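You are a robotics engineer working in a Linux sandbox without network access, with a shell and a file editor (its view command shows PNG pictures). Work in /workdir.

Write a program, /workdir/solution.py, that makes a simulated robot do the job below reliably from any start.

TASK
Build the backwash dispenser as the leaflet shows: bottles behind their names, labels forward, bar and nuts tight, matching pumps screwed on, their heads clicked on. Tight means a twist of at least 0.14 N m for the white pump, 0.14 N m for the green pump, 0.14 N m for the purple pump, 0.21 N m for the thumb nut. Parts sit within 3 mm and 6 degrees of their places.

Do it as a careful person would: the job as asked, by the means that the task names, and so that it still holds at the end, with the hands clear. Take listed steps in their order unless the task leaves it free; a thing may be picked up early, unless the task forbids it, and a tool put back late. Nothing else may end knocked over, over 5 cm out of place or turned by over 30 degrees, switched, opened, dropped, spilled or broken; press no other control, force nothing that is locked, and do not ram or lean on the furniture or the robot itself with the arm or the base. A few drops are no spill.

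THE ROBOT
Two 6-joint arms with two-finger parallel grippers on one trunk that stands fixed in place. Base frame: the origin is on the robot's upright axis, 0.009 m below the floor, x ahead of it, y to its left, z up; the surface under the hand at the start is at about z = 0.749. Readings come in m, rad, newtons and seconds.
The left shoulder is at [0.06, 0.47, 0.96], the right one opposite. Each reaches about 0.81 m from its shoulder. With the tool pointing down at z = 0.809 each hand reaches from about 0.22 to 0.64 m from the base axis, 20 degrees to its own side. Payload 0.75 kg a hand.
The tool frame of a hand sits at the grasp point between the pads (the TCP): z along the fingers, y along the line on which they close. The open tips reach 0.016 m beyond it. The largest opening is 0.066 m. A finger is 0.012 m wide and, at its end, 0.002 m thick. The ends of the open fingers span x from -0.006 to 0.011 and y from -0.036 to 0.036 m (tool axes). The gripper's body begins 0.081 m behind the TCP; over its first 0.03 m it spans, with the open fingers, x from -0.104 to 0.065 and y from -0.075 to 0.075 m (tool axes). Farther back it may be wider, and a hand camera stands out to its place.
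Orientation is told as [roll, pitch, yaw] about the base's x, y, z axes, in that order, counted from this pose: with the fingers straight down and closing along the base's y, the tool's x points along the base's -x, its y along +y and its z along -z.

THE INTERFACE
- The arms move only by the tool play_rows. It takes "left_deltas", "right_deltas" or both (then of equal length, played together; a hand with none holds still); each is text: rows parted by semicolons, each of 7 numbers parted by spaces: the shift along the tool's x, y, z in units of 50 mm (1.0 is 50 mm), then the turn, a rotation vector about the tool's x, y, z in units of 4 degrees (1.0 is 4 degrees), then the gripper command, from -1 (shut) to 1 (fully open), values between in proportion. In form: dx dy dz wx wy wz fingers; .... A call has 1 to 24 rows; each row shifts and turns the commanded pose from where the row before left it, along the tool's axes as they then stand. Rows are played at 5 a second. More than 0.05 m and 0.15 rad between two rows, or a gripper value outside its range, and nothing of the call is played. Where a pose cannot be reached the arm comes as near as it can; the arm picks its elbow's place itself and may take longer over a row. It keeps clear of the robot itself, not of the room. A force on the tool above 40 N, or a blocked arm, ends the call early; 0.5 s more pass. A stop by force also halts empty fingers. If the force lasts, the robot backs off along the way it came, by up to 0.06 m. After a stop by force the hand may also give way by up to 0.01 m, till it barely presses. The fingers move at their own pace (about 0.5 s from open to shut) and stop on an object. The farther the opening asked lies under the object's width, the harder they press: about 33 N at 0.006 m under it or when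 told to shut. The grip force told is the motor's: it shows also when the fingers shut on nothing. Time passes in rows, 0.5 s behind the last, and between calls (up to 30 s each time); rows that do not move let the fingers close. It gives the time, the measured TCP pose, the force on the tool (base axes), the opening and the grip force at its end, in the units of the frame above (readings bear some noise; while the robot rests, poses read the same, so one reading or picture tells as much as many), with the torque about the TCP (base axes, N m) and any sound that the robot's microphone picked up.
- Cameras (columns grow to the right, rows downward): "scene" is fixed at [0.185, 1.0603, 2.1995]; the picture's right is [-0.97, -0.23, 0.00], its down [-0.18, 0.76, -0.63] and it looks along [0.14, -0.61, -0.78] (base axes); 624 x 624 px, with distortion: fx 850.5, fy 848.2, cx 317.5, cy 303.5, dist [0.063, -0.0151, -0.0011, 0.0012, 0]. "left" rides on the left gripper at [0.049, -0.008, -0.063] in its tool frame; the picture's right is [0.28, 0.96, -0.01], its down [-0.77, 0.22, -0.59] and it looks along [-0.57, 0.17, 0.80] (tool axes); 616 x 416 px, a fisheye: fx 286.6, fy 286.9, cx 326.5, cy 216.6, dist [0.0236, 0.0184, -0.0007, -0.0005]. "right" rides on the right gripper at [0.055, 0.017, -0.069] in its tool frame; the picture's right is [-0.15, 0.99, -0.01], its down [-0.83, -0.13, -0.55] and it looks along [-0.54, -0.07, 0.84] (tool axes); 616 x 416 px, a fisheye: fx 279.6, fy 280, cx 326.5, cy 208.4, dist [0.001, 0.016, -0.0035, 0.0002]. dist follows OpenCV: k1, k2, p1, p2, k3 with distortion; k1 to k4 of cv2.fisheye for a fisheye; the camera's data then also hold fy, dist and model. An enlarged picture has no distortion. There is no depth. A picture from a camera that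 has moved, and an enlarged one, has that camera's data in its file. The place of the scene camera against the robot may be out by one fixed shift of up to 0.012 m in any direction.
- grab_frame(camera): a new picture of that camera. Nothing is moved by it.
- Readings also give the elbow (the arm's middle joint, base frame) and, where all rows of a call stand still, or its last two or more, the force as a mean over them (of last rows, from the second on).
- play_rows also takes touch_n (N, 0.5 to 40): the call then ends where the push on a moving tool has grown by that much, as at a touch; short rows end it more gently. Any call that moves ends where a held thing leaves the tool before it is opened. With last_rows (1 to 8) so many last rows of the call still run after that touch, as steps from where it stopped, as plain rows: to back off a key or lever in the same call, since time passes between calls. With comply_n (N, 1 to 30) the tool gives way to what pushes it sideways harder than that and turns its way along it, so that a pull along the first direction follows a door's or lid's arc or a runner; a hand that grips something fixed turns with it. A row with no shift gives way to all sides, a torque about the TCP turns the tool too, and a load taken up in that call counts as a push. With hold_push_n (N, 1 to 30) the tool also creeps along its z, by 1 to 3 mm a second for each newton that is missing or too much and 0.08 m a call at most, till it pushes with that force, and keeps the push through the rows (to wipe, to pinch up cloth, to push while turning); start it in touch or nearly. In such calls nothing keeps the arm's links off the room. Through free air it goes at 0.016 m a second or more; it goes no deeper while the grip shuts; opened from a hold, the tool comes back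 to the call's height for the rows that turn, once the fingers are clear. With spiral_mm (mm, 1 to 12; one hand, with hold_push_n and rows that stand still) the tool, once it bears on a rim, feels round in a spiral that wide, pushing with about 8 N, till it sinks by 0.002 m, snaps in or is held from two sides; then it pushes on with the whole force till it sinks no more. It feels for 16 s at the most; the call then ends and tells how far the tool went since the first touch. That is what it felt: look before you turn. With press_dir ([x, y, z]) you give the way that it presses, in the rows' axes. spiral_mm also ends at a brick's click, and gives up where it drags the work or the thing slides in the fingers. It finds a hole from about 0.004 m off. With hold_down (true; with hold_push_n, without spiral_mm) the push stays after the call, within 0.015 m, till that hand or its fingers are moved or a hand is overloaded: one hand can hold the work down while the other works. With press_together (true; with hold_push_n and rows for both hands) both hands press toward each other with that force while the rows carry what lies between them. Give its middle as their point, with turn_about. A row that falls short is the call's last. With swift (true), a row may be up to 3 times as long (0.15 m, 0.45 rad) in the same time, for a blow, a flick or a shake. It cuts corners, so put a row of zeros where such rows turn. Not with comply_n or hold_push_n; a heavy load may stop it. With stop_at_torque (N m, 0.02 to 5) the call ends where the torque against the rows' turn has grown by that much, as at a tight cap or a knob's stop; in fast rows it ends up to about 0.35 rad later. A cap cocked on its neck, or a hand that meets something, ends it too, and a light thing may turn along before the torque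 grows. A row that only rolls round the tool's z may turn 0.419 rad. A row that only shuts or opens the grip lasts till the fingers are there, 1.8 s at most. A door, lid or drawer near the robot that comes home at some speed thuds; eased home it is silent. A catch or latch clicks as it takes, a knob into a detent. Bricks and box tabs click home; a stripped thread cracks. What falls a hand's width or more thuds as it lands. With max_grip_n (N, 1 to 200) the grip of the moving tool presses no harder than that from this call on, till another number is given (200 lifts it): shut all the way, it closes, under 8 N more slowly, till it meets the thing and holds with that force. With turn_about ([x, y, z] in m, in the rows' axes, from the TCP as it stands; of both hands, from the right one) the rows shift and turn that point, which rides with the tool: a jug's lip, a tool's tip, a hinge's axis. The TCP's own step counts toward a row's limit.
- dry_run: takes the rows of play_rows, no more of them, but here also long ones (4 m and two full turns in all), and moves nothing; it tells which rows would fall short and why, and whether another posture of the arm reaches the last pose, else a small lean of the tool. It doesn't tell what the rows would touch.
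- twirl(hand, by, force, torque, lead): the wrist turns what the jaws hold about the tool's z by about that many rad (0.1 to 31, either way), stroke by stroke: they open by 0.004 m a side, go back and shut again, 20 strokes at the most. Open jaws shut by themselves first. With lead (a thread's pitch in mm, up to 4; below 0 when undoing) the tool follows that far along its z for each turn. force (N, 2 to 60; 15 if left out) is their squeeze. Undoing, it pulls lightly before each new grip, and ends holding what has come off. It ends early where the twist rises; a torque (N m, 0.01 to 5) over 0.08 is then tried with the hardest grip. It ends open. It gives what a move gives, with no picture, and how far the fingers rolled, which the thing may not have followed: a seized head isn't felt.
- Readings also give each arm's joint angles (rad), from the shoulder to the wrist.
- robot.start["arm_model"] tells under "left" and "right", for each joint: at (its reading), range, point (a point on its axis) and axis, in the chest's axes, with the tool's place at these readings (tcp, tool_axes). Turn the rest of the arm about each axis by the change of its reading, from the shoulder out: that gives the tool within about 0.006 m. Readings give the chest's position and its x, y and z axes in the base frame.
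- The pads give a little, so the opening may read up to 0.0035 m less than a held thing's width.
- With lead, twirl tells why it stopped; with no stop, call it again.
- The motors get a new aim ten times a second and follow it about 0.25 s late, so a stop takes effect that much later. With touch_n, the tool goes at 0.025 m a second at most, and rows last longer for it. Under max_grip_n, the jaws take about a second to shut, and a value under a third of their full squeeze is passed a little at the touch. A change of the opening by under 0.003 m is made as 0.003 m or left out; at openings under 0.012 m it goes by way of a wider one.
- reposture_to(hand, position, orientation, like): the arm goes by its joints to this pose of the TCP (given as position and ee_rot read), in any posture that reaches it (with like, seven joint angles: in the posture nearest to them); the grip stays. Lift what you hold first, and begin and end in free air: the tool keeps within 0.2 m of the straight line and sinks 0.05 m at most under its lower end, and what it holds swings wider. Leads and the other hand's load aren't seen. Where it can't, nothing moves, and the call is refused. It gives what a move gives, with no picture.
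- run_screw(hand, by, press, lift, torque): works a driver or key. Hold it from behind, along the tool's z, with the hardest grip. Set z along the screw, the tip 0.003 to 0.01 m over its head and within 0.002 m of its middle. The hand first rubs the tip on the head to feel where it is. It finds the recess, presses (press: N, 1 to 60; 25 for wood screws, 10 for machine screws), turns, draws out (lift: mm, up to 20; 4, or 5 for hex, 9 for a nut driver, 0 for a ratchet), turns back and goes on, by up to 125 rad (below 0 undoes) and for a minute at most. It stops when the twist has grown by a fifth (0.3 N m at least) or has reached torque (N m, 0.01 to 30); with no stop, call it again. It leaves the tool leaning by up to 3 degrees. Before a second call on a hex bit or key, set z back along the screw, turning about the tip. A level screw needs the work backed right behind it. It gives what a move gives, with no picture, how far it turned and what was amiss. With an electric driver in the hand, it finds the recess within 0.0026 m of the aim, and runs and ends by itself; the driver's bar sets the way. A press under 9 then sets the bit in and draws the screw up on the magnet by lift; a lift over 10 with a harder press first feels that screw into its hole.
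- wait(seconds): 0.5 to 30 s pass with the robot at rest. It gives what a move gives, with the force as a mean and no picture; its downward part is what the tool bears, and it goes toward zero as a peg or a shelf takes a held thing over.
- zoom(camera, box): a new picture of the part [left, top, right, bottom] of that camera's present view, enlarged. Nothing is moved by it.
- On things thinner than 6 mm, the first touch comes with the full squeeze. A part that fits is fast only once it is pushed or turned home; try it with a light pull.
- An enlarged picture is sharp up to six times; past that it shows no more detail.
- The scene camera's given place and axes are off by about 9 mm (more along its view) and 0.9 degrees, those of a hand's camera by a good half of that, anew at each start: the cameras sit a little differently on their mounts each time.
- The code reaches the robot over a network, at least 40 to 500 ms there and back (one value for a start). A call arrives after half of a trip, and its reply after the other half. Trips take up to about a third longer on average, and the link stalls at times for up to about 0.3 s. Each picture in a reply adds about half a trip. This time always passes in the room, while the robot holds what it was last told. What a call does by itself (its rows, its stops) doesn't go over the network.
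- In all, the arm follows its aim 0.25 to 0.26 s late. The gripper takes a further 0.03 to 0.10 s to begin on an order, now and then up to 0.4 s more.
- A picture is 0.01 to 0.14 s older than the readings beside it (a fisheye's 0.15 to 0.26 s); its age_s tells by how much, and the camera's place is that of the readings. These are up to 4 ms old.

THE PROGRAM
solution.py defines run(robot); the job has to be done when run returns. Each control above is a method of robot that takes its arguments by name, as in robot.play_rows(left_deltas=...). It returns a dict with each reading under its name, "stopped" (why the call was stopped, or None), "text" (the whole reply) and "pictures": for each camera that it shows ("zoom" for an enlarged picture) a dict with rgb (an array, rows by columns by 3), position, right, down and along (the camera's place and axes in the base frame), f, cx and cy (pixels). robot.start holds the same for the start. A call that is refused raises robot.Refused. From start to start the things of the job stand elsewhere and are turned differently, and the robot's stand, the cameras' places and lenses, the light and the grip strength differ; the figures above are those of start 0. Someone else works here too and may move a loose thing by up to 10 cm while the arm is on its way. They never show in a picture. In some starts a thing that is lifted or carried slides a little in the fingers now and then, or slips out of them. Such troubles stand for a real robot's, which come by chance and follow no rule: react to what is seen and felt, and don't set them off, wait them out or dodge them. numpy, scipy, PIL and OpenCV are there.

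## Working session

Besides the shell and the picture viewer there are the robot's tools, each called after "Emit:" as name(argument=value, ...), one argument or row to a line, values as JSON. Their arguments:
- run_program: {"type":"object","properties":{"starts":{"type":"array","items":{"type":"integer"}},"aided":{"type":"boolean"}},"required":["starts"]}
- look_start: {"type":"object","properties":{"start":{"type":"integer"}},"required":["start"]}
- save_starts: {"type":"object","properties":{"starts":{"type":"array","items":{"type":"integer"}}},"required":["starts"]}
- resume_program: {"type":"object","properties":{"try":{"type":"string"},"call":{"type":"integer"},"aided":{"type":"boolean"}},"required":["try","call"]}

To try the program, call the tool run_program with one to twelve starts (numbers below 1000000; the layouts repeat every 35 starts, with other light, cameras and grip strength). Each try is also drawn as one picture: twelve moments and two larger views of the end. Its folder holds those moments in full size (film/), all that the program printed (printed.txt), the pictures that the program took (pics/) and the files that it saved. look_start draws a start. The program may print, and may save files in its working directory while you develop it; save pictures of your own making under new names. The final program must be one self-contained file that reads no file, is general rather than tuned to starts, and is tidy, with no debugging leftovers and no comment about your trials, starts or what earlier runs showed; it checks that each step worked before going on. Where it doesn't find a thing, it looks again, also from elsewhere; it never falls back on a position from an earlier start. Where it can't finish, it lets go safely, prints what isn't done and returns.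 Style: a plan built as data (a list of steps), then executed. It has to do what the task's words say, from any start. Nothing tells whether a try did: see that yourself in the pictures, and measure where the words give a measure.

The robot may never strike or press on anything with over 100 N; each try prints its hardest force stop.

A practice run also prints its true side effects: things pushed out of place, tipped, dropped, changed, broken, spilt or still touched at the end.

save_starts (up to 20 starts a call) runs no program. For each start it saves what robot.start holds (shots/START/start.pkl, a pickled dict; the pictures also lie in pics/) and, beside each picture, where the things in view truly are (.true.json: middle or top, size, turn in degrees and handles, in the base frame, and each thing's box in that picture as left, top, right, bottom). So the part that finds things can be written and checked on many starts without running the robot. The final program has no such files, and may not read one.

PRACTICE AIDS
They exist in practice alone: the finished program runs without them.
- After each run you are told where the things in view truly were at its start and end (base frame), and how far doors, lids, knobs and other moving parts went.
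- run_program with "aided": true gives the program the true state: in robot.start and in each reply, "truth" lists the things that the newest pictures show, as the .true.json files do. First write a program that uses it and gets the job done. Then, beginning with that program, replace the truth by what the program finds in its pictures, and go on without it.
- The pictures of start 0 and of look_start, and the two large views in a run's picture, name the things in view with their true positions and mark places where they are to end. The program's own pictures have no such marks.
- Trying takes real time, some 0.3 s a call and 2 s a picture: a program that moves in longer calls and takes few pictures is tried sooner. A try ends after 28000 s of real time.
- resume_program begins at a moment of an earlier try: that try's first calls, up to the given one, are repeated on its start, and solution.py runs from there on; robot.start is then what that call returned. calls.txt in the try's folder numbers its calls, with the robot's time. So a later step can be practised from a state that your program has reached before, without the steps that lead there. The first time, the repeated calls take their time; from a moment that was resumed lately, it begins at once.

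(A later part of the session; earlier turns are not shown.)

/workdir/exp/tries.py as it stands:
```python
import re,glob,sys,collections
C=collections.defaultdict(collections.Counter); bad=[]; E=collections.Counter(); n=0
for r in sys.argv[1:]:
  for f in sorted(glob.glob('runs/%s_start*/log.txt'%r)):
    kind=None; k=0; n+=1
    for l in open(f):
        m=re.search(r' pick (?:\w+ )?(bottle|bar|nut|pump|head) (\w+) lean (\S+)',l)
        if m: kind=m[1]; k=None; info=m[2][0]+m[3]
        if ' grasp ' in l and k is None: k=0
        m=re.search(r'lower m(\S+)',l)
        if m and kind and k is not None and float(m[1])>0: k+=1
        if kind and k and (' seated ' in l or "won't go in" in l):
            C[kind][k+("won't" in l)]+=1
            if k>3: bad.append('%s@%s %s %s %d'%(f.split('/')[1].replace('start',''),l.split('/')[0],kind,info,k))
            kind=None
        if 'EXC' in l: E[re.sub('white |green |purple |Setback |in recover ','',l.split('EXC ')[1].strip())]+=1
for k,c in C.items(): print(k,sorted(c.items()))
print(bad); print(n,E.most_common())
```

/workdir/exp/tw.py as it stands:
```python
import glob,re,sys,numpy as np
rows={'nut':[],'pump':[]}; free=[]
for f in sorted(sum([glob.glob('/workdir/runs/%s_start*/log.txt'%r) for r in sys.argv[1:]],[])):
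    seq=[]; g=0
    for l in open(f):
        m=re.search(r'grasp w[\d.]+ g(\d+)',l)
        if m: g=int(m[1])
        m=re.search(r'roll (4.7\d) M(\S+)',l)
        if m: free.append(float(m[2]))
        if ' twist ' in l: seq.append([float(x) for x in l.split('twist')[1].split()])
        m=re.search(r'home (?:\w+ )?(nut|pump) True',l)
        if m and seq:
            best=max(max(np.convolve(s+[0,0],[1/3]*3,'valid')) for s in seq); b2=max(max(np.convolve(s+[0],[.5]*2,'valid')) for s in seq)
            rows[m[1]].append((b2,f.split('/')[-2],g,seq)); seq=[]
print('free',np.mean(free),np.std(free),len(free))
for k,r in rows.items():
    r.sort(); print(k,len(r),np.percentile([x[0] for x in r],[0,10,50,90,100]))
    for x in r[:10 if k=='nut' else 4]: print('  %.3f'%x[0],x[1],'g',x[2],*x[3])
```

Emit:
run_program(
  starts=[142,143,144,145,146,147,148,149,150,151,152,153],
  aided=true,
)

```text
start 142: the program ran to its end; ended at 2217 s after 1407 calls; force stops 0; side effects: none; picture: runs/058_start142/film.png
truly, at the start (base frame, m): dispenser base middle [0.565, -0.034, 0.808], turned -97.0 degrees; white shampoo bottle middle [0.489, 0.324, 0.807], turned -153.0 degrees; green conditioner bottle middle [0.631, 0.401, 0.807], turned -58.0 degrees; purple toner bottle middle [0.594, 0.206, 0.807], turned -94.0 degrees; locking bar middle [0.387, 0.265, 0.763], turned -84.0 degrees; white pump middle [0.594, -0.43, 0.823], turned -61.0 degrees; white pump head middle [0.408, -0.378, 0.759], turned -49.0 degrees; green pump middle [0.666, -0.332, 0.823], turned 122.0 degrees; green pump head middle [0.585, -0.254, 0.759], turned 73.0 degrees; purple pump middle [0.63, -0.381, 0.823], turned 80.0 degrees; purple pump head middle [0.408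, -0.465, 0.759], turned 84.0 degrees; thumb nut middle [0.482, -0.217, 0.756], turned -89.0 degrees; thumb nut middle [0.376, -0.226, 0.756], turned -72.0 degrees; bar rest middle [0.382, 0.262, 0.755], turned -95.0 degrees; pump stand middle [0.63, -0.381, 0.798], turned -126.0 degrees
truly, at the end (base frame, m): dispenser base middle [0.367, -0.034, 0.808], turned -93.0 degrees; white shampoo bottle middle [0.371, 0.039, 0.819], turned -93.0 degrees; green conditioner bottle middle [0.368, -0.034, 0.819], turned -93.0 degrees; purple toner bottle middle [0.364, -0.107, 0.819], turned -93.0 degrees; locking bar middle [0.368, -0.035, 0.853], turned -93.0 degrees; white pump middle [0.371, 0.039, 0.839], turned -36.0 degrees; white pump head middle [0.361, 0.04, 0.899], turned -93.0 degrees; green pump middle [0.368, -0.034, 0.84], turned 158.0 degrees; green pump head middle [0.357, -0.033, 0.899], turned -94.0 degrees; purple pump middle [0.364, -0.107, 0.84], turned 104.0 degrees; purple pump head middle [0.353, -0.107, 0.899], turned -94.0 degrees; thumb nut middle [0.374, 0.101, 0.863], turned -98.0 degrees; thumb nut middle [0.36, -0.17, 0.863], turned -33.0 degrees

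start 143: the program ran to its end; ended at 2471 s after 1507 calls; force stops 0; side effects: none; picture: runs/058_start143/film.png
truly, at the start (base frame, m): dispenser base middle [0.492, 0.024, 0.808], turned 6.0 degrees; white shampoo bottle middle [0.642, 0.239, 0.806], turned -98.0 degrees; green conditioner bottle middle [0.664, 0.37, 0.806], turned 119.0 degrees; purple toner bottle middle [0.549, 0.152, 0.806], turned 18.0 degrees; locking bar middle [0.384, 0.246, 0.764], turned 97.0 degrees; white pump middle [0.633, -0.259, 0.822], turned 146.0 degrees; white pump head middle [0.467, -0.205, 0.758], turned -73.0 degrees; green pump middle [0.564, -0.359, 0.822], turned -103.0 degrees; green pump head middle [0.497, -0.418, 0.758], turned -112.0 degrees; purple pump middle [0.599, -0.309, 0.822], turned 91.0 degrees; purple pump head middle [0.336, -0.148, 0.758], turned -62.0 degrees; thumb nut middle [0.332, -0.235, 0.755], turned -53.0 degrees; thumb nut middle [0.341, -0.327, 0.755], turned -143.0 degrees; bar rest middle [0.387, 0.246, 0.754], turned -89.0 degrees; pump stand middle [0.599, -0.309, 0.797], turned -125.0 degrees
truly, at the end (base frame, m): dispenser base middle [0.339, -0.033, 0.808], turned 91.0 degrees; white shampoo bottle middle [0.34, -0.106, 0.818], turned 91.0 degrees; green conditioner bottle middle [0.339, -0.033, 0.818], turned 90.0 degrees; purple toner bottle middle [0.338, 0.041, 0.818], turned 91.0 degrees; locking bar middle [0.34, -0.033, 0.853], turned 91.0 degrees; white pump middle [0.34, -0.106, 0.839], turned 30.0 degrees; white pump head middle [0.35, -0.106, 0.9], turned 91.0 degrees; green pump middle [0.339, -0.033, 0.839], turned 129.0 degrees; green pump head middle [0.349, -0.033, 0.899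], turned 90.0 degrees; purple pump middle [0.338, 0.041, 0.839], turned 6.0 degrees; purple pump head middle [0.349, 0.041, 0.899], turned 91.0 degrees; thumb nut middle [0.341, -0.169, 0.862], turned 135.0 degrees; thumb nut middle [0.337, 0.103, 0.862], turned 149.0 degrees

start 144: the program ran to its end; ended at 2323 s after 1471 calls; force stops 0; side effects: none; picture: runs/058_start144/film.png
truly, at the start (base frame, m): dispenser base middle [0.481, 0.128, 0.79], turned -74.0 degrees; white shampoo bottle middle [0.491, 0.441, 0.788], turned 144.0 degrees; green conditioner bottle middle [0.406, 0.513, 0.788], turned -59.0 degrees; purple toner bottle middle [0.39, 0.389, 0.788], turned -121.0 degrees; locking bar middle [0.287, 0.307, 0.746], turned 87.0 degrees; white pump middle [0.559, -0.177, 0.804], turned -80.0 degrees; white pump head middle [0.484, -0.228, 0.741], turned -96.0 degrees; green pump middle [0.574, -0.296, 0.804], turned -81.0 degrees; green pump head middle [0.434, -0.149, 0.741], turned -59.0 degrees; purple pump middle [0.567, -0.236, 0.804], turned -95.0 degrees; purple pump head middle [0.361, -0.301, 0.741], turned 60.0 degrees; thumb nut middle [0.369, -0.033, 0.738], turned -50.0 degrees; thumb nut middle [0.315, -0.131, 0.738], turned -71.0 degrees; bar rest middle [0.289, 0.306, 0.737], turned -98.0 degrees; pump stand middle [0.567, -0.236, 0.78], turned -83.0 degrees
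truly, at the end (base frame, m): dispenser base middle [0.344, -0.038, 0.79], turned -109.0 degrees; white shampoo bottle middle [0.368, 0.03, 0.8], turned -109.0 degrees; green conditioner bottle middle [0.344, -0.037, 0.8], turned -109.0 degrees; purple toner bottle middle [0.321, -0.106, 0.8], turned -109.0 degrees; locking bar middle [0.345, -0.038, 0.834], turned -109.0 degrees; white pump middle [0.368, 0.03, 0.821], turned 175.0 degrees; white pump head middle [0.358, 0.033, 0.88], turned -108.0 degrees; green pump middle [0.344, -0.037, 0.821], turned 176.0 degrees; green pump head middle [0.335, -0.034, 0.88], turned -108.0 degrees; purple pump middle [0.321, -0.106, 0.82], turned 160.0 degrees; purple pump head middle [0.312, -0.103, 0.88], turned -109.0 degrees; thumb nut middle [0.388, 0.088, 0.843], turned -11.0 degrees; thumb nut middle [0.301, -0.164, 0.843], turned 34.0 degrees

start 145: the program ran to its end; ended at 2605 s after 1748 calls; force stops 0; side effects: none; picture: runs/058_start145/film.png
truly, at the start (base frame, m): dispenser base middle [0.479, -0.022, 0.807], turned 0.0 degrees; white shampoo bottle middle [0.566, 0.236, 0.805], turned 144.0 degrees; green conditioner bottle middle [0.506, 0.072, 0.805], turned -123.0 degrees; purple toner bottle middle [0.532, 0.345, 0.805], turned -106.0 degrees; locking bar middle [0.435, 0.317, 0.762], turned 87.0 degrees; white pump middle [0.617, -0.332, 0.822], turned 60.0 degrees; white pump head middle [0.395, -0.419, 0.757], turned -60.0 degrees; green pump middle [0.607, -0.393, 0.822], turned -116.0 degrees; green pump head middle [0.404, -0.32, 0.757], turned 48.0 degrees; purple pump middle [0.598, -0.454, 0.822], turned 120.0 degrees; purple pump head middle [0.495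, -0.215, 0.757], turned -127.0 degrees; thumb nut middle [0.357, -0.125, 0.753], turned -9.0 degrees; thumb nut middle [0.383, -0.219, 0.753], turned 153.0 degrees; pump stand middle [0.607, -0.393, 0.796], turned -99.0 degrees; bar rest middle [0.44, 0.32, 0.753], turned -93.0 degrees
truly, at the end (base frame, m): dispenser base middle [0.362, -0.037, 0.807], turned 99.0 degrees; white shampoo bottle middle [0.374, -0.11, 0.817], turned 99.0 degrees; green conditioner bottle middle [0.362, -0.037, 0.817], turned 98.0 degrees; purple toner bottle middle [0.351, 0.036, 0.817], turned 99.0 degrees; locking bar middle [0.362, -0.036, 0.852], turned 99.0 degrees; white pump middle [0.374, -0.11, 0.839], turned 153.0 degrees; white pump head middle [0.385, -0.109, 0.9], turned 98.0 degrees; green pump middle [0.362, -0.037, 0.839], turned -27.0 degrees; green pump head middle [0.372, -0.036, 0.9], turned 98.0 degrees; purple pump middle [0.351, 0.036, 0.839], turned -127.0 degrees; purple pump head middle [0.362, 0.038, 0.9], turned 99.0 degrees; thumb nut middle [0.341, 0.099, 0.862], turned 16.0 degrees; thumb nut middle [0.383, -0.173, 0.862], turned -153.0 degrees

start 146: the program ran to its end; ended at 1838 s after 1275 calls; force stops 0; side effects: none; picture: runs/058_start146/film.png
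truly, at the start (base frame, m): dispenser base middle [0.421, 0.0, 0.791], turned -38.0 degrees; white shampoo bottle middle [0.56, 0.285, 0.789], turned -22.0 degrees; green conditioner bottle middle [0.565, 0.392, 0.789], turned -101.0 degrees; purple toner bottle middle [0.487, 0.183, 0.789], turned -178.0 degrees; locking bar middle [0.325, 0.376, 0.746], turned -96.0 degrees; white pump middle [0.542, -0.26, 0.805], turned 93.0 degrees; white pump head middle [0.246, -0.364, 0.742], turned -112.0 degrees; green pump middle [0.513, -0.378, 0.805], turned 100.0 degrees; green pump head middle [0.372, -0.231, 0.742], turned 127.0 degrees; purple pump middle [0.527, -0.319, 0.805], turned -147.0 degrees; purple pump head middle [0.292, -0.328, 0.742], turned -73.0 degrees; thumb nut middle [0.266, -0.18, 0.738], turned 133.0 degrees; thumb nut middle [0.259, -0.267, 0.738], turned -106.0 degrees; pump stand middle [0.527, -0.319, 0.78], turned -104.0 degrees; leaflet middle [0.733, 0.035, 0.868], turned -85.0 degrees; bar rest middle [0.321, 0.372, 0.737], turned -90.0 degrees
truly, at the end (base frame, m): dispenser base middle [0.386, -0.031, 0.791], turned -58.0 degrees; white shampoo bottle middle [0.347, 0.031, 0.801], turned -58.0 degrees; green conditioner bottle middle [0.385, -0.031, 0.801], turned -58.0 degrees; purple toner bottle middle [0.425, -0.092, 0.801], turned -58.0 degrees; locking bar middle [0.385, -0.031, 0.835], turned 122.0 degrees; white pump middle [0.347, 0.031, 0.822], turned 153.0 degrees; white pump head middle [0.338, 0.025, 0.882], turned -58.0 degrees; green pump middle [0.385, -0.031, 0.822], turned 156.0 degrees; green pump head middle [0.377, -0.037, 0.882], turned -56.0 degrees; purple pump middle [0.425, -0.092, 0.822], turned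 -85.0 degrees; purple pump head middle [0.416, -0.098, 0.882], turned -58.0 degrees; thumb nut middle [0.458, -0.145, 0.845], turned -139.0 degrees; thumb nut middle [0.313, 0.083, 0.845], turned -29.0 degrees

start 147: the program ran to its end; ended at 2407 s after 1401 calls; force stops 0; side effects: none; picture: runs/058_start147/film.png
truly, at the start (base frame, m): dispenser base middle [0.42, 0.029, 0.798], turned -90.0 degrees; white shampoo bottle middle [0.528, 0.204, 0.796], turned 97.0 degrees; green conditioner bottle middle [0.386, 0.329, 0.796], turned -81.0 degrees; purple toner bottle middle [0.461, 0.355, 0.796], turned -110.0 degrees; locking bar middle [0.253, 0.357, 0.752], turned -58.0 degrees; white pump middle [0.452, -0.387, 0.813], turned -32.0 degrees; white pump head middle [0.259, -0.364, 0.747], turned -110.0 degrees; green pump middle [0.463, -0.324, 0.813], turned 37.0 degrees; green pump head middle [0.358, -0.178, 0.747], turned 103.0 degrees; purple pump middle [0.473, -0.262, 0.813], turned -100.0 degrees; purple pump head middle [0.245, -0.303, 0.747], turned -72.0 degrees; thumb nut middle [0.283, -0.135, 0.743], turned -134.0 degrees; thumb nut middle [0.327, -0.268, 0.743], turned 124.0 degrees; pump stand middle [0.463, -0.324, 0.787], turned -100.0 degrees; bar rest middle [0.255, 0.356, 0.742], turned -71.0 degrees; leaflet middle [0.693, -0.095, 0.872], turned -97.0 degrees
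truly, at the end (base frame, m): dispenser base middle [0.343, -0.007, 0.798], turned -55.0 degrees; white shampoo bottle middle [0.3, 0.055, 0.809], turned -55.0 degrees; green conditioner bottle middle [0.343, -0.007, 0.809], turned -56.0 degrees; purple toner bottle middle [0.387, -0.07, 0.809], turned -55.0 degrees; locking bar middle [0.342, -0.007, 0.844], turned -55.0 degrees; white pump middle [0.3, 0.055, 0.83], turned -110.0 degrees; white pump head middle [0.291, 0.049, 0.893], turned -54.0 degrees; green pump middle [0.343, -0.007, 0.83], turned -34.0 degrees; green pump head middle [0.334, -0.013, 0.893], turned -55.0 degrees; purple pump middle [0.387, -0.07, 0.83], turned 168.0 degrees; purple pump head middle [0.378, -0.076, 0.893], turned -54.0 degrees; thumb nut middle [0.424, -0.123, 0.855], turned 177.0 degrees; thumb nut middle [0.263, 0.109, 0.855], turned 46.0 degrees

start 148: the program ran to its end; ended at 2948 s after 1643 calls; force stops 0; side effects: none; picture: runs/058_start148/film.png
truly, at the start (base frame, m): dispenser base middle [0.574, -0.103, 0.814], turned 80.0 degrees; white shampoo bottle middle [0.639, 0.249, 0.812], turned -42.0 degrees; green conditioner bottle middle [0.486, 0.232, 0.812], turned 148.0 degrees; purple toner bottle middle [0.54, 0.136, 0.812], turned -111.0 degrees; locking bar middle [0.4, 0.135, 0.763], turned 99.0 degrees; white pump middle [0.62, -0.465, 0.83], turned 10.0 degrees; white pump head middle [0.422, -0.391, 0.76], turned -121.0 degrees; green pump middle [0.634, -0.333, 0.83], turned 143.0 degrees; green pump head middle [0.539, -0.346, 0.76], turned 113.0 degrees; purple pump middle [0.627, -0.399, 0.83], turned -150.0 degrees; purple pump head middle [0.426, -0.464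, 0.76], turned 105.0 degrees; thumb nut middle [0.457, -0.312, 0.756], turned -101.0 degrees; thumb nut middle [0.374, -0.224, 0.756], turned -86.0 degrees; bar rest middle [0.404, 0.132, 0.754], turned -67.0 degrees
truly, at the end (base frame, m): dispenser base middle [0.378, -0.109, 0.814], turned 94.0 degrees; white shampoo bottle middle [0.384, -0.189, 0.825], turned 94.0 degrees; green conditioner bottle middle [0.379, -0.108, 0.825], turned 94.0 degrees; purple toner bottle middle [0.372, -0.028, 0.825], turned 94.0 degrees; locking bar middle [0.378, -0.11, 0.863], turned 94.0 degrees; white pump middle [0.384, -0.189, 0.848], turned 59.0 degrees; white pump head middle [0.396, -0.188, 0.914], turned 93.0 degrees; green pump middle [0.379, -0.108, 0.848], turned -175.0 degrees; green pump head middle [0.39, -0.108, 0.914], turned 93.0 degrees; purple pump middle [0.372, -0.028, 0.848], turned -92.0 degrees; purple pump head middle [0.384, -0.027, 0.913], turned 94.0 degrees; thumb nut middle [0.367, 0.039, 0.873], turned -128.0 degrees; thumb nut middle [0.389, -0.257, 0.873], turned 41.0 degrees

start 149: the program ran to its end; ended at 2321 s after 1401 calls; force stops 0; side effects: none; picture: runs/058_start149/film.png
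truly, at the start (base frame, m): dispenser base middle [0.486, -0.01, 0.793], turned 22.0 degrees; white shampoo bottle middle [0.561, 0.362, 0.791], turned -104.0 degrees; green conditioner bottle middle [0.702, 0.449, 0.791], turned -96.0 degrees; purple toner bottle middle [0.535, 0.259, 0.791], turned -38.0 degrees; locking bar middle [0.44, 0.372, 0.748], turned 82.0 degrees; white pump middle [0.594, -0.327, 0.808], turned -90.0 degrees; white pump head middle [0.455, -0.288, 0.743], turned 93.0 degrees; green pump middle [0.603, -0.266, 0.808], turned 133.0 degrees; green pump head middle [0.409, -0.146, 0.743], turned 70.0 degrees; purple pump middle [0.612, -0.204, 0.808], turned -114.0 degrees; purple pump head middle [0.473, -0.158, 0.743], turned -90.0 degrees; thumb nut middle [0.43, -0.333, 0.739], turned -60.0 degrees; thumb nut middle [0.377, -0.209, 0.739], turned 62.0 degrees; pump stand middle [0.603, -0.266, 0.782], turned -98.0 degrees
truly, at the end (base frame, m): dispenser base middle [0.355, -0.041, 0.793], turned 95.0 degrees; white shampoo bottle middle [0.363, -0.115, 0.803], turned 95.0 degrees; green conditioner bottle middle [0.355, -0.04, 0.803], turned 95.0 degrees; purple toner bottle middle [0.348, 0.034, 0.803], turned 96.0 degrees; locking bar middle [0.355, -0.041, 0.838], turned 95.0 degrees; white pump middle [0.363, -0.115, 0.825], turned 13.0 degrees; white pump head middle [0.373, -0.114, 0.886], turned 94.0 degrees; green pump middle [0.355, -0.04, 0.825], turned -122.0 degrees; green pump head middle [0.366, -0.039, 0.886], turned 95.0 degrees; purple pump middle [0.348, 0.034, 0.825], turned -19.0 degrees; purple pump head middle [0.359, 0.035, 0.886], turned 96.0 degrees; thumb nut middle [0.368, -0.178, 0.848], turned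 139.0 degrees; thumb nut middle [0.342, 0.097, 0.848], turned 59.0 degrees

start 150: the program ran to its end; ended at 2577 s after 1562 calls; force stops 0; side effects: none; picture: runs/058_start150/film.png
truly, at the start (base frame, m): dispenser base middle [0.47, -0.015, 0.793], turned -81.0 degrees; white shampoo bottle middle [0.333, 0.335, 0.792], turned -100.0 degrees; green conditioner bottle middle [0.472, 0.227, 0.792], turned -74.0 degrees; purple toner bottle middle [0.564, 0.414, 0.792], turned -113.0 degrees; locking bar middle [0.288, 0.147, 0.749], turned 95.0 degrees; white pump middle [0.522, -0.352, 0.808], turned 58.0 degrees; white pump head middle [0.257, -0.255, 0.744], turned -53.0 degrees; green pump middle [0.561, -0.4, 0.808], turned -20.0 degrees; green pump head middle [0.234, -0.314, 0.744], turned -103.0 degrees; purple pump middle [0.484, -0.305, 0.808], turned 14.0 degrees; purple pump head middle [0.371, -0.447, 0.744], turned -58.0 degrees; thumb nut middle [0.304, -0.088, 0.741], turned -107.0 degrees; thumb nut middle [0.352, -0.239, 0.741], turned -113.0 degrees; pump stand middle [0.522, -0.352, 0.783], turned -51.0 degrees; bar rest middle [0.29, 0.149, 0.74], turned -102.0 degrees; leaflet middle [0.715, -0.054, 0.865], turned -74.0 degrees
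truly, at the end (base frame, m): dispenser base middle [0.366, -0.025, 0.793], turned -110.0 degrees; white shampoo bottle middle [0.39, 0.044, 0.804], turned -109.0 degrees; green conditioner bottle middle [0.366, -0.026, 0.804], turned -109.0 degrees; purple toner bottle middle [0.342, -0.094, 0.804], turned -110.0 degrees; locking bar middle [0.366, -0.025, 0.838], turned 70.0 degrees; white pump middle [0.39, 0.044, 0.824], turned 39.0 degrees; white pump head middle [0.38, 0.047, 0.884], turned -109.0 degrees; green pump middle [0.366, -0.026, 0.825], turned -95.0 degrees; green pump head middle [0.356, -0.022, 0.884], turned -107.0 degrees; purple pump middle [0.342, -0.094, 0.825], turned -89.0 degrees; purple pump head middle [0.332, -0.091, 0.884], turned -109.0 degrees; thumb nut middle [0.32, -0.153, 0.848], turned -101.0 degrees; thumb nut middle [0.411, 0.102, 0.848], turned -78.0 degrees

start 151: the program ran to its end; ended at 2668 s after 1514 calls; force stops 0; side effects: none; picture: runs/058_start151/film.png
truly, at the start (base frame, m): dispenser base middle [0.563, -0.096, 0.794], turned 91.0 degrees; white shampoo bottle middle [0.546, 0.25, 0.793], turned -75.0 degrees; green conditioner bottle middle [0.6, 0.177, 0.793], turned -103.0 degrees; purple toner bottle middle [0.645, 0.352, 0.793], turned -50.0 degrees; locking bar middle [0.396, 0.291, 0.752], turned 74.0 degrees; white pump middle [0.582, -0.4, 0.808], turned -168.0 degrees; white pump head middle [0.465, -0.359, 0.747], turned 67.0 degrees; green pump middle [0.556, -0.348, 0.808], turned -163.0 degrees; green pump head middle [0.404, -0.217, 0.747], turned -153.0 degrees; purple pump middle [0.607, -0.452, 0.808], turned -56.0 degrees; purple pump head middle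 [0.374, -0.368, 0.747], turned -97.0 degrees; thumb nut middle [0.341, -0.222, 0.744], turned -81.0 degrees; thumb nut middle [0.44, -0.291, 0.744], turned 130.0 degrees; pump stand middle [0.582, -0.4, 0.784], turned -64.0 degrees; bar rest middle [0.391, 0.29, 0.743], turned -80.0 degrees
truly, at the end (base frame, m): dispenser base middle [0.325, -0.042, 0.794], turned 91.0 degrees; white shampoo bottle middle [0.327, -0.11, 0.804], turned 91.0 degrees; green conditioner bottle middle [0.324, -0.041, 0.804], turned 91.0 degrees; purple toner bottle middle [0.322, 0.028, 0.804], turned 91.0 degrees; locking bar middle [0.324, -0.041, 0.836], turned 91.0 degrees; white pump middle [0.327, -0.11, 0.824], turned -58.0 degrees; white pump head middle [0.336, -0.11, 0.88], turned 91.0 degrees; green pump middle [0.324, -0.041, 0.823], turned -73.0 degrees; green pump head middle [0.334, -0.04, 0.88], turned 92.0 degrees; purple pump middle [0.322, 0.028, 0.824], turned 72.0 degrees; purple pump head middle [0.332, 0.029, 0.88], turned 93.0 degrees; thumb nut middle [0.322, 0.087, 0.845], turned 4.0 degrees; thumb nut middle [0.328, -0.17, 0.845], turned 115.0 degrees

start 152: the program ran to its end; ended at 2429 s after 1717 calls; force stops 0; side effects: none; picture: runs/058_start152/film.png
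truly, at the start (base frame, m): dispenser base middle [0.499, 0.04, 0.805], turned 65.0 degrees; white shampoo bottle middle [0.514, 0.355, 0.803], turned -82.0 degrees; green conditioner bottle middle [0.65, 0.353, 0.803], turned 165.0 degrees; purple toner bottle middle [0.55, 0.268, 0.803], turned -142.0 degrees; locking bar middle [0.429, 0.357, 0.762], turned -108.0 degrees; white pump middle [0.51, -0.286, 0.819], turned -40.0 degrees; white pump head middle [0.419, -0.161, 0.758], turned -58.0 degrees; green pump middle [0.516, -0.343, 0.819], turned 53.0 degrees; green pump head middle [0.47, -0.415, 0.758], turned -93.0 degrees; purple pump middle [0.503, -0.228, 0.819], turned 16.0 degrees; purple pump head middle [0.309, -0.256, 0.758], turned -107.0 degrees; thumb nut middle [0.358, -0.053, 0.754], turned -97.0 degrees; thumb nut middle [0.328, -0.174, 0.754], turned -51.0 degrees; pump stand middle [0.51, -0.286, 0.795], turned -83.0 degrees; bar rest middle [0.423, 0.355, 0.754], turned -102.0 degrees
truly, at the end (base frame, m): dispenser base middle [0.311, -0.003, 0.805], turned 85.0 degrees; white shampoo bottle middle [0.306, -0.073, 0.814], turned 85.0 degrees; green conditioner bottle middle [0.311, -0.003, 0.814], turned 87.0 degrees; purple toner bottle middle [0.317, 0.066, 0.814], turned 85.0 degrees; locking bar middle [0.311, -0.002, 0.847], turned 85.0 degrees; white pump middle [0.306, -0.073, 0.834], turned 16.0 degrees; white pump head middle [0.316, -0.074, 0.892], turned 86.0 degrees; green pump middle [0.311, -0.003, 0.834], turned 137.0 degrees; green pump head middle [0.322, -0.004, 0.892], turned 85.0 degrees; purple pump middle [0.317, 0.066, 0.834], turned 12.0 degrees; purple pump head middle [0.327, 0.066, 0.892], turned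 84.0 degrees; thumb nut middle [0.322, 0.126, 0.857], turned 95.0 degrees; thumb nut middle [0.301, -0.132, 0.857], turned 89.0 degrees

start 153: the program ran to its end; ended at 1993 s after 1447 calls; force stops 0; side effects: none; picture: runs/058_start153/film.png
truly, at the start (base frame, m): dispenser base middle [0.599, -0.063, 0.804], turned -54.0 degrees; white shampoo bottle middle [0.675, 0.171, 0.803], turned -118.0 degrees; green conditioner bottle middle [0.686, 0.255, 0.803], turned -133.0 degrees; purple toner bottle middle [0.615, 0.307, 0.803], turned -146.0 degrees; locking bar middle [0.528, 0.295, 0.762], turned -60.0 degrees; white pump middle [0.628, -0.33, 0.818], turned -129.0 degrees; white pump head middle [0.497, -0.312, 0.757], turned -128.0 degrees; green pump middle [0.615, -0.274, 0.818], turned 105.0 degrees; green pump head middle [0.444, -0.293, 0.757], turned 129.0 degrees; purple pump middle [0.641, -0.386, 0.818], turned -29.0 degrees; purple pump head middle [0.343, -0.403, 0.757], turned -8.0 degrees; thumb nut middle [0.339, -0.201, 0.754], turned -94.0 degrees; thumb nut middle [0.367, -0.32, 0.754], turned -101.0 degrees; pump stand middle [0.628, -0.33, 0.794], turned -77.0 degrees; bar rest middle [0.526, 0.297, 0.754], turned -93.0 degrees
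truly, at the end (base frame, m): dispenser base middle [0.355, -0.035, 0.804], turned -97.0 degrees; white shampoo bottle middle [0.364, 0.033, 0.814], turned -97.0 degrees; green conditioner bottle middle [0.354, -0.036, 0.814], turned -97.0 degrees; purple toner bottle middle [0.347, -0.104, 0.814], turned -97.0 degrees; locking bar middle [0.355, -0.036, 0.846], turned -97.0 degrees; white pump middle [0.364, 0.033, 0.834], turned -94.0 degrees; white pump head middle [0.354, 0.034, 0.89], turned -96.0 degrees; green pump middle [0.354, -0.036, 0.834], turned 134.0 degrees; green pump head middle [0.344, -0.035, 0.891], turned -97.0 degrees; purple pump middle [0.347, -0.104, 0.834], turned 12.0 degrees; purple pump head middle [0.337, -0.103, 0.891], turned -97.0 degrees; thumb nut middle [0.339, -0.163, 0.856], turned -147.0 degrees; thumb nut middle [0.371, 0.092, 0.856], turned 136.0 degrees
```

```bash
cd /workdir; python3 sumlog.py 058 | grep -v 'first touch' | cut -c1-130 | head -50; python3 exp/tries.py 058 | cut -c1-300; python3 exp/tw.py 058 | head -5 | cut -c1-200
```

```text
== 142 1407/2216  15 click the purple head on cpu87 J12 ok
== 143 1507/2470  15 click the purple head on cpu92 J12 ok
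== 144 1471/2323  15 click the purple head on cpu87 J12 ok
    535 MOVED purple toner bottle [-6. 1. 2.] yaw 0.0 tilt 7 since 506
    566 MOVED purple toner bottle [ 6. -2. -2.] yaw 0.0 tilt 0 since 546
== 145 1748/2605  15 click the purple head on cpu290 J12 ok
    122 !! (right hand): the held thing left the tool
    123 EXC the nut slipped out of the fingers
    786 EXC the bar doesn't sit right
    857 MOVED purple pump head [ 11. -75. 0.] yaw -4.0 tilt 0 since 851
    1591 EXC the purple head is not where it was
== 146 1275/1838  15 click the purple head on cpu81 J12 ok
== 147 1401/2406  15 click the purple head on cpu113 J12 ok
    596 MOVED nut [ 264. -252. 743.] 0
    596 EXC the nut is not where it was
== 148 1643/2947  15 click the purple head on cpu134 J12 ok
    433 EXC the place is out of reach
    679 MOVED locking bar [73. -3. 0.] yaw -1.0 tilt 0 since 672
    679 EXC the bar is not where it was
== 149 1401/2321  15 click the purple head on cpu87 J12 ok
== 150 1562/2577  15 click the purple head on cpu228 J12 ok
    78 MOVED nut [ 440. -196. 741.] 0
    78 EXC the nut is not where it was
    177 EXC in recover the fingers can't get at the nut
== 151 1514/2668  15 click the purple head on cpu191 J12 BAD 1 ['head [76.3 -8.9  1. ] y2 t1']
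    826 EXC the nut isn't screwed down
    1378 MOVED purple pump head [-32. 47. 0.] yaw -4.0 tilt 0 since 1371
    1378 EXC the purple head is not where it was
== 152 1717/2428  15 click the purple head on cpu155 J12 BAD 1 ['nut [137.9   0.3  -0.2] y10 t180']
    527 MOVED nut [ 356. -182. 754.] 0
    527 EXC the nut is not where it was
    718 !! (right hand): the held thing left the tool
    719 EXC the nut slipped out of the fingers
    777 EXC the fingers don't get round the nut
== 153 1447/1993  15 click the purple head on cpu89 J12 ok
bottle [(1, 36)]
bar [(1, 11), (2, 2)]
nut [(1, 23), (2, 1)]
pump [(1, 29), (2, 4), (3, 1), (4, 1), (8, 1)]
head [(1, 34), (2, 1), (4, 1)]
['058_152@1327 pump r0.4 8', '058_152@1676 head r0.5 4', '058_153@1150 pump r0.3 4']
12 [('the nut is not where it was', 3), ('the nut slipped out of the fingers', 2), ('the head is not where it was', 2), ("the bar doesn't sit right", 1), ('the place is out of reach', 1), ('the bar is not where it was', 1), ("the fingers can't get at the nut", 1), ("the nut isn't screwed down", 1), 
free 0.04457249070631971 0.033209699641851 269
nut 24 [0.325  0.3315 0.345  0.375  0.465 ]
  0.325 058_start153 g 26 [0.11, 0.21, 0.28, 0.36, 0.22] [0.21, 0.19, 0.3, 0.34, 0.28, 0.3, 0.33, 0.32, 0.25, 0.13]
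  0.330 058_start149 g 33 [0.0, 0.14, 0.2, 0.26, 0.35, 0.31]
  0.330 058_start143 g 24 [0.09, 0.18, 0.23, 0.27, 0.29, 0.3, 0.32, 0.34]
```

View /workdir/runs/058_start147/film.png

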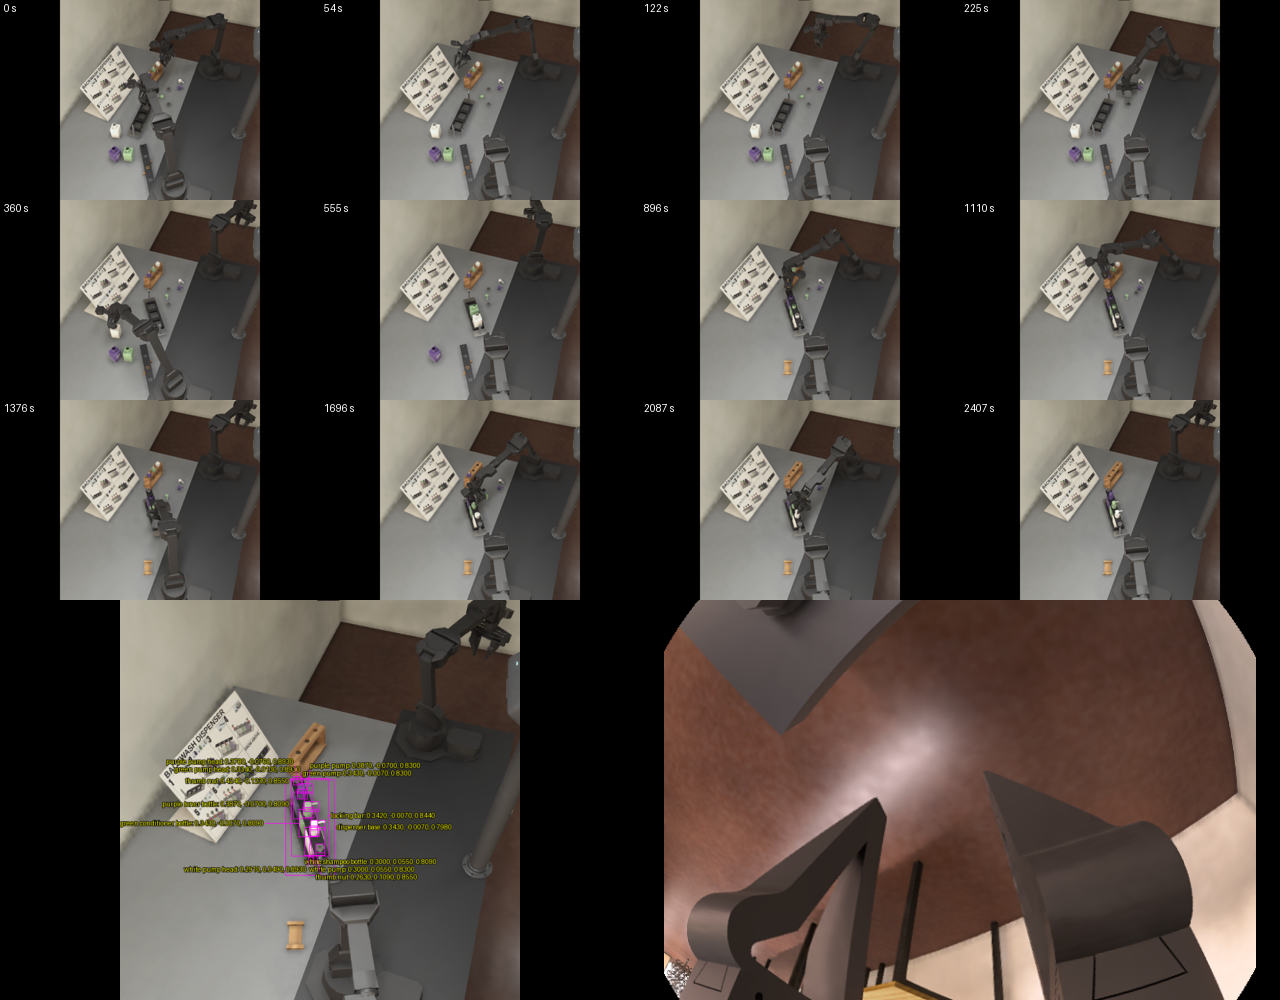

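```bash
cd /workdir && N=44 W=175 ./lg 058 152 715 990 'nut|EXC|twist|roll|SWEEP' | grep -v ' J '
```

```text
717 fit#78 nut 0.80 [-0.4 -0.9 0.9 -5.8 -1.7 -0.7] [396.4 -274.2 779.2] y7.5 t0.4 T[406 -274 785] y-89 t0
719 EXC Setback the nut slipped out of the fingers
751 fit#80 nut 0.02 NO [0.7 1.9 0. -0. -0. -0.] [397.2 -272.3 779.2] y7.5 t0.4 T[377 -285 754] y-59 t180
759 search#87 nut [368.5 -284.7 752.8] v18 0.63 [368.6 -284.9 745.2] y-47.3 t0.8 T[377 -285 754] y-59 t180 24s
759 found nut [368.6 -284.9 745.2] y-47.3 t0.8 s0.938
759 STEP 9 screw thumb nut 2 tight cpu129
759 pick nut right lean 0.6 cost 1.3 r 0.36->0.65 to [314.8 127.2 850.5] y-102.2 t0.0
763 fit#88 nut 0.63 [0.5 0.7 -1.4 -0. 0. 0.9] [369.1 -284.3 743.7] y-47.2 t0.8 T[377 -285 754] y-59 t180
777 EXC Setback the fingers don't get round the nut
808 fit#90 nut 0.68 [-0.5 -0.5 1.4 0. -0. -0.1] [368.7 -284.8 745.1] y-47.2 t0.8 T[377 -285 754] y-59 t180
808 STEP 9 screw thumb nut 2 tight cpu131
808 pick nut right lean 0.6 cost 1.4 r 0.36->0.65 to [314.7 127.9 851.] y122.8 t0.0
814 fit#97 nut 0.67 [0.7 1.5 -0.7 -0. -0. -0.5] [369.4 -283.3 744.4] y-47.3 t0.8 T[377 -285 754] y-59 t180
830 fit#98 nut 0.52 [-1. -1.5 1.4 -26.7 22.5 20.] [367. -284.8 777.] y-46.2 t1.3 T[376 -285 786] y-58 t179
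836 fit#100 nut 0.57 [0.1 -0. -2.5 -5.7 2.3 -0.3] [352.8 113.9 903.7] y122.9 t0.3 T[360 113 913] y113 t180
841 fit#103 nut 0.58 [-0. 0.2 -0.2 4.2 2. -4.1] [314.3 127.3 891.5] y122.4 t0.5 T[321 126 901] y113 t180
858 fit#104 nut 0.71 [-0.8 0.1 0.1 6. 9.4 -0.] [314.1 127. 855.5] y122.6 t0.5 T[322 127 862] y113 t180
858 seated nut True [-0.4 0.8 4.7 3.6 7. 0.]
865 fit#105 nut 0.81 [-0.4 -0.8 -2.8 -3. -5.6 -0.] [313.7 126.2 852.7] y122.6 t0.1 T[322 127 862] y113 t180
865 seated nut True [-0.8 0.1 1.9 0.5 1.4 0.]
879 roll 4.74 M0.06 [315.2 127.2 870.6]
885 roll 4.73 M0.01 [315.2 127. 871.1]
892 roll 4.74 M0.00 [314.8 127.2 869.7]
900 roll 4.74 M0.00 [314.4 127. 869.1]
907 roll 4.74 M0.00 [314.9 127.1 869.6]
912 roll 4.74 M0.01 [315.1 127.2 869.9]
917 roll 4.74 M0.00 [315.8 127.1 869.3]
923 roll 4.74 M0.05 [315.3 126.9 870.3]
929 roll 0.38 M-0.27 [314.3 126.5 870.3]
934 twist -0.02 0.24 0.27 0.32 0.35
941 roll 1.58 M0.00 [316.4 125. 910.1]
942 fit#109 nut 0.60 [0.4 0.7 -4. 8.9 -27.6 -0.1] [314.6 127.4 847.4] y122.6 t1.6 T[322 127 857] y95 t180
942 home nut True [0.1 0.7 -3.4 9.4 -26.2 0.1]
```

```bash
cd /workdir && sed -n 215,290p src/g_plan.py; sed -n 1,100p src/e_fit.py
```

```text
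def tipping_legs(rig, thing, turn, tilts):
    """Ways to tip a fallen thing about the line on which the fingers close, to each tilt that it can rest with.

    The tilts rise from 0. Each way's cost includes that of the further ways that it takes to get the thing upright.
    """
    others, places = rig.bench.but(thing), roomy_places(rig, thing)
    body = np.insert(thing.shape.edges(np.ones(3))[::5] * thing.size, 3, 0.01, 1)
    grips = grips_on(thing, np.array([tool_pose([0, 0, 0], side - turn, lean)
                                      for side in (0, np.pi) for lean in np.arange(-np.pi, np.pi, 0.05)]))
    first, onward = tool_costs(rig, thing, thing.pose @ grips, HOVER, others), None
    for tilt in tilts:
        stance, rise = resting(thing.kind, thing.size, turn, tilt), HOVER
        goals = np.array([frame(place, rot_z(yaw)) @ stance for place in places for yaw in YAWS[::3]])
        on_table = rig.bench.in_from_edge((goals @ grips[0])[:, :3, 3]) > 0.03
        goals = goals[on_table & (clearance(goals, body, others, 0) > 0)]
        if thing.kind == "pump" and tilt == 0:  # it can stand only in its seat
            goals, rise = np.array([thing.seat @ frame(axes=rot_z(yaw)) for yaw in YAWS]), seat_rise(thing)
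        if not len(goals):
            return
        costs = tool_costs(rig, thing, goals[:, None] @ grips, rise, others)
        costs += (5 + (costs + onward).min((0, 2)) if tilt else norm(goals[:, :3, 3] - thing.seat[:3, 3]))[:, None]
        onward, costs = costs.min(1, keepdims=True), costs + first[:, None]
        hand, goal, grip = np.unravel_index(costs.argmin(), costs.shape)
        yield Leg(rig.arms[hand], grips[grip], goals[goal], costs.min())


def righting_leg(rig, thing):
    """The first of the ways that get a fallen thing upright."""
    kind = KINDS[thing.kind]
    tilts = sorted({0} | {tilt for _, tilt in kind.falls if tilt < tilt_of(thing.pose) + 0.7})
    if tilts[-1] < 2:
        turn = -bearing(-thing.pose[2])
        turns = [turn - wrap(turn, kind.period) if thing.kind == "bottle" else turn]
        turns += [turn + aside for aside in (-0.4, -0.2, 0.2, 0.4) if not kind.period]
    else:
        turns = [turn for turn, tilt in kind.falls if tilt < 2] if kind.period else YAWS[:24:6]
    legs = [leg for turn in turns for leg in tipping_legs(rig, thing, turn, tilts)]
    return min(legs, key=lambda leg: leg.cost, default=NO_LEG)


def plan_sweep(rig, thing):
    """The arm, the tool's first pose and its shift that best push a thing to where there is more room and reach."""
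    bench, balls, options = rig.bench, hand_balls(0), []
    body = thing.outer(thing.shape.edges(thing.inner(thing.place + 10 * UP))) - thing.middle
    others, ghost = bench.but(thing), np.insert(body + thing.middle, 3, 0.0, 1)
    for way in map(heading, YAWS[::2]):
        behind = 0.012 - np.min(body[np.abs(np.cross(way, body)[:, 2]) < 0.015] @ way)
        shifts = np.array([frame(0.05 * UP)] + [frame(length * way) for length in np.linspace(0, SWEEP, 5)])
        room = clearance(shifts[1:] @ frame(0.003 * UP), ghost, others, 0)
        if room.min() < min(room[0] - 0.001, 0.005) or bench.in_from_edge(thing.middle + SWEEP * way) < 0.05:
            continue
        tools = shifts[:, None, None] @ frame(thing.middle - behind * way) @ ATTITUDES @ frame([-PAD, 0, 0.004 - TIP])
        free = clearance(tools, balls, others, bench.height - 0.002).min(0) > 0.001
        free &= clearance(tools[1], balls, [thing], 0) > 0
        for arm in rig.arms:
            costs = np.where(free, arm.strain(tools).max(0) + LEANS[:, None] ** 2, np.inf) - 30 * room[-1] \
                + 40 * max(arm.distance(thing.middle + SWEEP * way), 0.45)
            options.append((costs.min(), arm, tools[1].reshape(-1, 4, 4)[costs.argmin()], SWEEP * way))
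    cost, *plan = min(options, key=lambda option: option[0], default=[np.inf])
    if not np.isfinite(cost):
        raise Setback(f"the fingers can't get at the {thing}", thing)
    return plan


STATIONS = np.array([-POST, -PITCH, 0, PITCH, POST]) / (2 * POST) + 0.5  # from one post to the other
MOVING_PRICE = {"nut": 0.8, "head": 0.8, "bottle": 1.2, "bar": 3.0}
Pull = namedtuple("Pull", "end start goal")  # which post, from where to where


def base_faults(rig, posts, limit):
    """For each pair of post places, by how much it misses what the arms need, and what it costs them."""
    stations = posts[:, None, 0] + STATIONS[:, None] * (posts[:, None, 1] - posts[:, None, 0])
    reach = {arm: arm.distance(stations) for arm in rig.arms}
    upright = np.minimum(*reach.values())
    along = 0.075 * unit(posts[:, 1] - posts[:, 0])
    pump_arm, bottle_arm, bar_arm = (rig.nearest_arm(rig.bench.all(kind)[0].place)


# ---------------------------------------------------------------- fitting shapes to pictures

FAINT = 0.02  # the step in log brightness per pixel that counts as half an edge
DRAWS = np.random.default_rng(0).standard_normal((1500, 7))
DRAWS[0] = 0


def outline(thing, view, others):
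    """The thing's visible edge points: pixels, normals, and how its shift, turn and size move them across the edge."""
    local = thing.shape.edges(thing.inner(view.eye))
    points = thing.outer(local)
    seen = view.sees(points, [thing, *others])
    points = points[seen]
    pixels = view.project(points)
    along = unit(view.project(thing.outer(local + 1e-4 * thing.shape.tangents)[seen]) - pixels)
    normals = along[:, ::-1] * [1, -1]
    depth = (points - view.eye) @ view.pose[:3, 2]
    slope = np.c_[normals * view.f, -np.sum(normals * (pixels - view.centre), 1)] @ view.pose[:3, :3].T / depth[:, None]
    lever = points - thing.place
    return pixels, normals, np.c_[slope, np.cross(lever, slope), np.sum(lever * slope, 1)]


def edge_profiles(view, pixels, normals, reach):
    """The strength of edges that run square to each normal, at whole pixels from -reach to reach."""
    offsets = np.arange(-reach - 1, reach + 2)
    grid = pixels[:, None, None] + normals[:, None, None] * offsets[:, None, None] \
        + (normals[:, ::-1] * [1, -1])[:, None, None] * np.array([-1, 1])[:, None]
    values = sample(view.log, grid)
    middle = values[:, :, 0] + values[:, :, 1]
    across, along = norm(middle[:, 2:] - middle[:, :-2]) / 4, norm(values[:, 1:-1, 0] - values[:, 1:-1, 1]) / 2
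    return np.maximum(across - along, 0)


def nearest_edges(view, pixels, normals, reach):
    """How far along each normal the likeliest edge lies, and how clear it is (0 to 1)."""
    strength = edge_profiles(view, pixels, normals, reach + 1)
    before, middle, after = strength[:, :-2], strength[:, 1:-1], strength[:, 2:]
    offsets = np.arange(-reach, reach + 1)
    merit = np.sqrt(middle) * ((middle >= before) & (middle > after)) * np.exp(-(offsets / (reach + 1)) ** 2)
    at = np.arange(len(pixels)), merit.argmax(1)
    fine = 0.5 * (after[at] - before[at]) / np.maximum(2 * middle[at] - before[at] - after[at], 1e-6)
    clear = middle[at] ** 2 / (middle[at] ** 2 + FAINT ** 2) * (merit[at] > 0)
    return offsets[at[1]] + np.clip(fine, -0.5, 0.5), clear


def leeway(across, height, yaw=0.0, tilt=0.0, size=0.0):
    return np.diag([across, across, height, tilt, tilt, yaw, size])


def fit(thing, views, spread, others=()):
    """Move the thing, within about spread, to where its edges lie on those in the views.

    Gives the share of its visible edges that the views bear out.
    """
    pose, size = thing.pose, thing.size
    others = [other for other in others if other is not thing and norm(other.place - pose[:3, 3]) < 0.3]

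    def outlines(amounts):
        change = spread @ amounts
        thing.pose, thing.size = nudged(pose, change[:6]), size * (1 + change[6])
        found = [(view, *outline(thing, view, others)) for view in views]
        return [entry for entry in found if len(entry[1]) >= 12]

    amounts = np.zeros(7)
    found = outlines(amounts)
    views = [entry[0] for entry in found]
    if not views:
        return 0.0
    every = sum(len(entry[1]) for entry in found) // 300 + 1
    effect = np.vstack([entry[3][::every] for entry in found]) @ spread
    doubt = np.median(norm(effect))
    reach = int(np.clip(4 * doubt, 6, 80))
    profiles = np.vstack([edge_profiles(view, pixels[::every], normals[::every], reach)
                          for view, pixels, normals, _ in found])
    profiles = profiles / (profiles + 2 * FAINT)
    from_same_place = np.array([sum(norm(other.eye - view.eye) < 0.001 for other in views) for view, *_ in found])
    votes = np.repeat(from_same_place ** -0.7, [len(pixels[::every]) for _, pixels, *_ in found])
    votes = votes / votes.sum()
    trials, scatter = 1.3 * DRAWS, np.eye(7)
    for _ in range(6):
        merit = ndimage.gaussian_filter1d(profiles, max(0.25 * np.median(norm(effect @ scatter)), 0.5), axis=1)
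        columns = np.clip(trials @ effect.T + reach + 0.5, 0, 2 * reach).astype(int)
        best = trials[np.argsort(0.001 * np.sum(trials ** 2, 1) - merit[np.arange(len(merit)), columns] @ votes)[:20]]
        scatter = 0.6 * np.linalg.cholesky(np.cov(best.T) + 1e-4 * np.eye(7))
        trials = np.repeat(best, len(DRAWS) // 20, axis=0) + DRAWS @ scatter.T
    amounts = best[0]
    support = 0.0
    for width in (0.0012, 0.0008, 0.0006, 0.0005, 0.0005):
        normal, pull, borne, expected = np.eye(7), -amounts, 0.0, 1e-9
        for view, pixels, normals, effect in outlines(amounts):
            detail = np.median(norm(effect[:, :3]))
            offset, clear = nearest_edges(view, pixels, normals, 2 + int(width * detail))
            noise = 0.5 + 0.25 * width * detail
            weight = clear / (1 + (offset / noise) ** 2) / (1.5 * noise) ** 2
            effect = effect @ spread
            normal, pull = normal + effect.T * weight @ effect, pull + effect.T @ (weight * offset)
            borne += detail * np.sum(clear * np.exp(-(offset / (2 * noise)) ** 2))
            expected += detail * len(clear)
```

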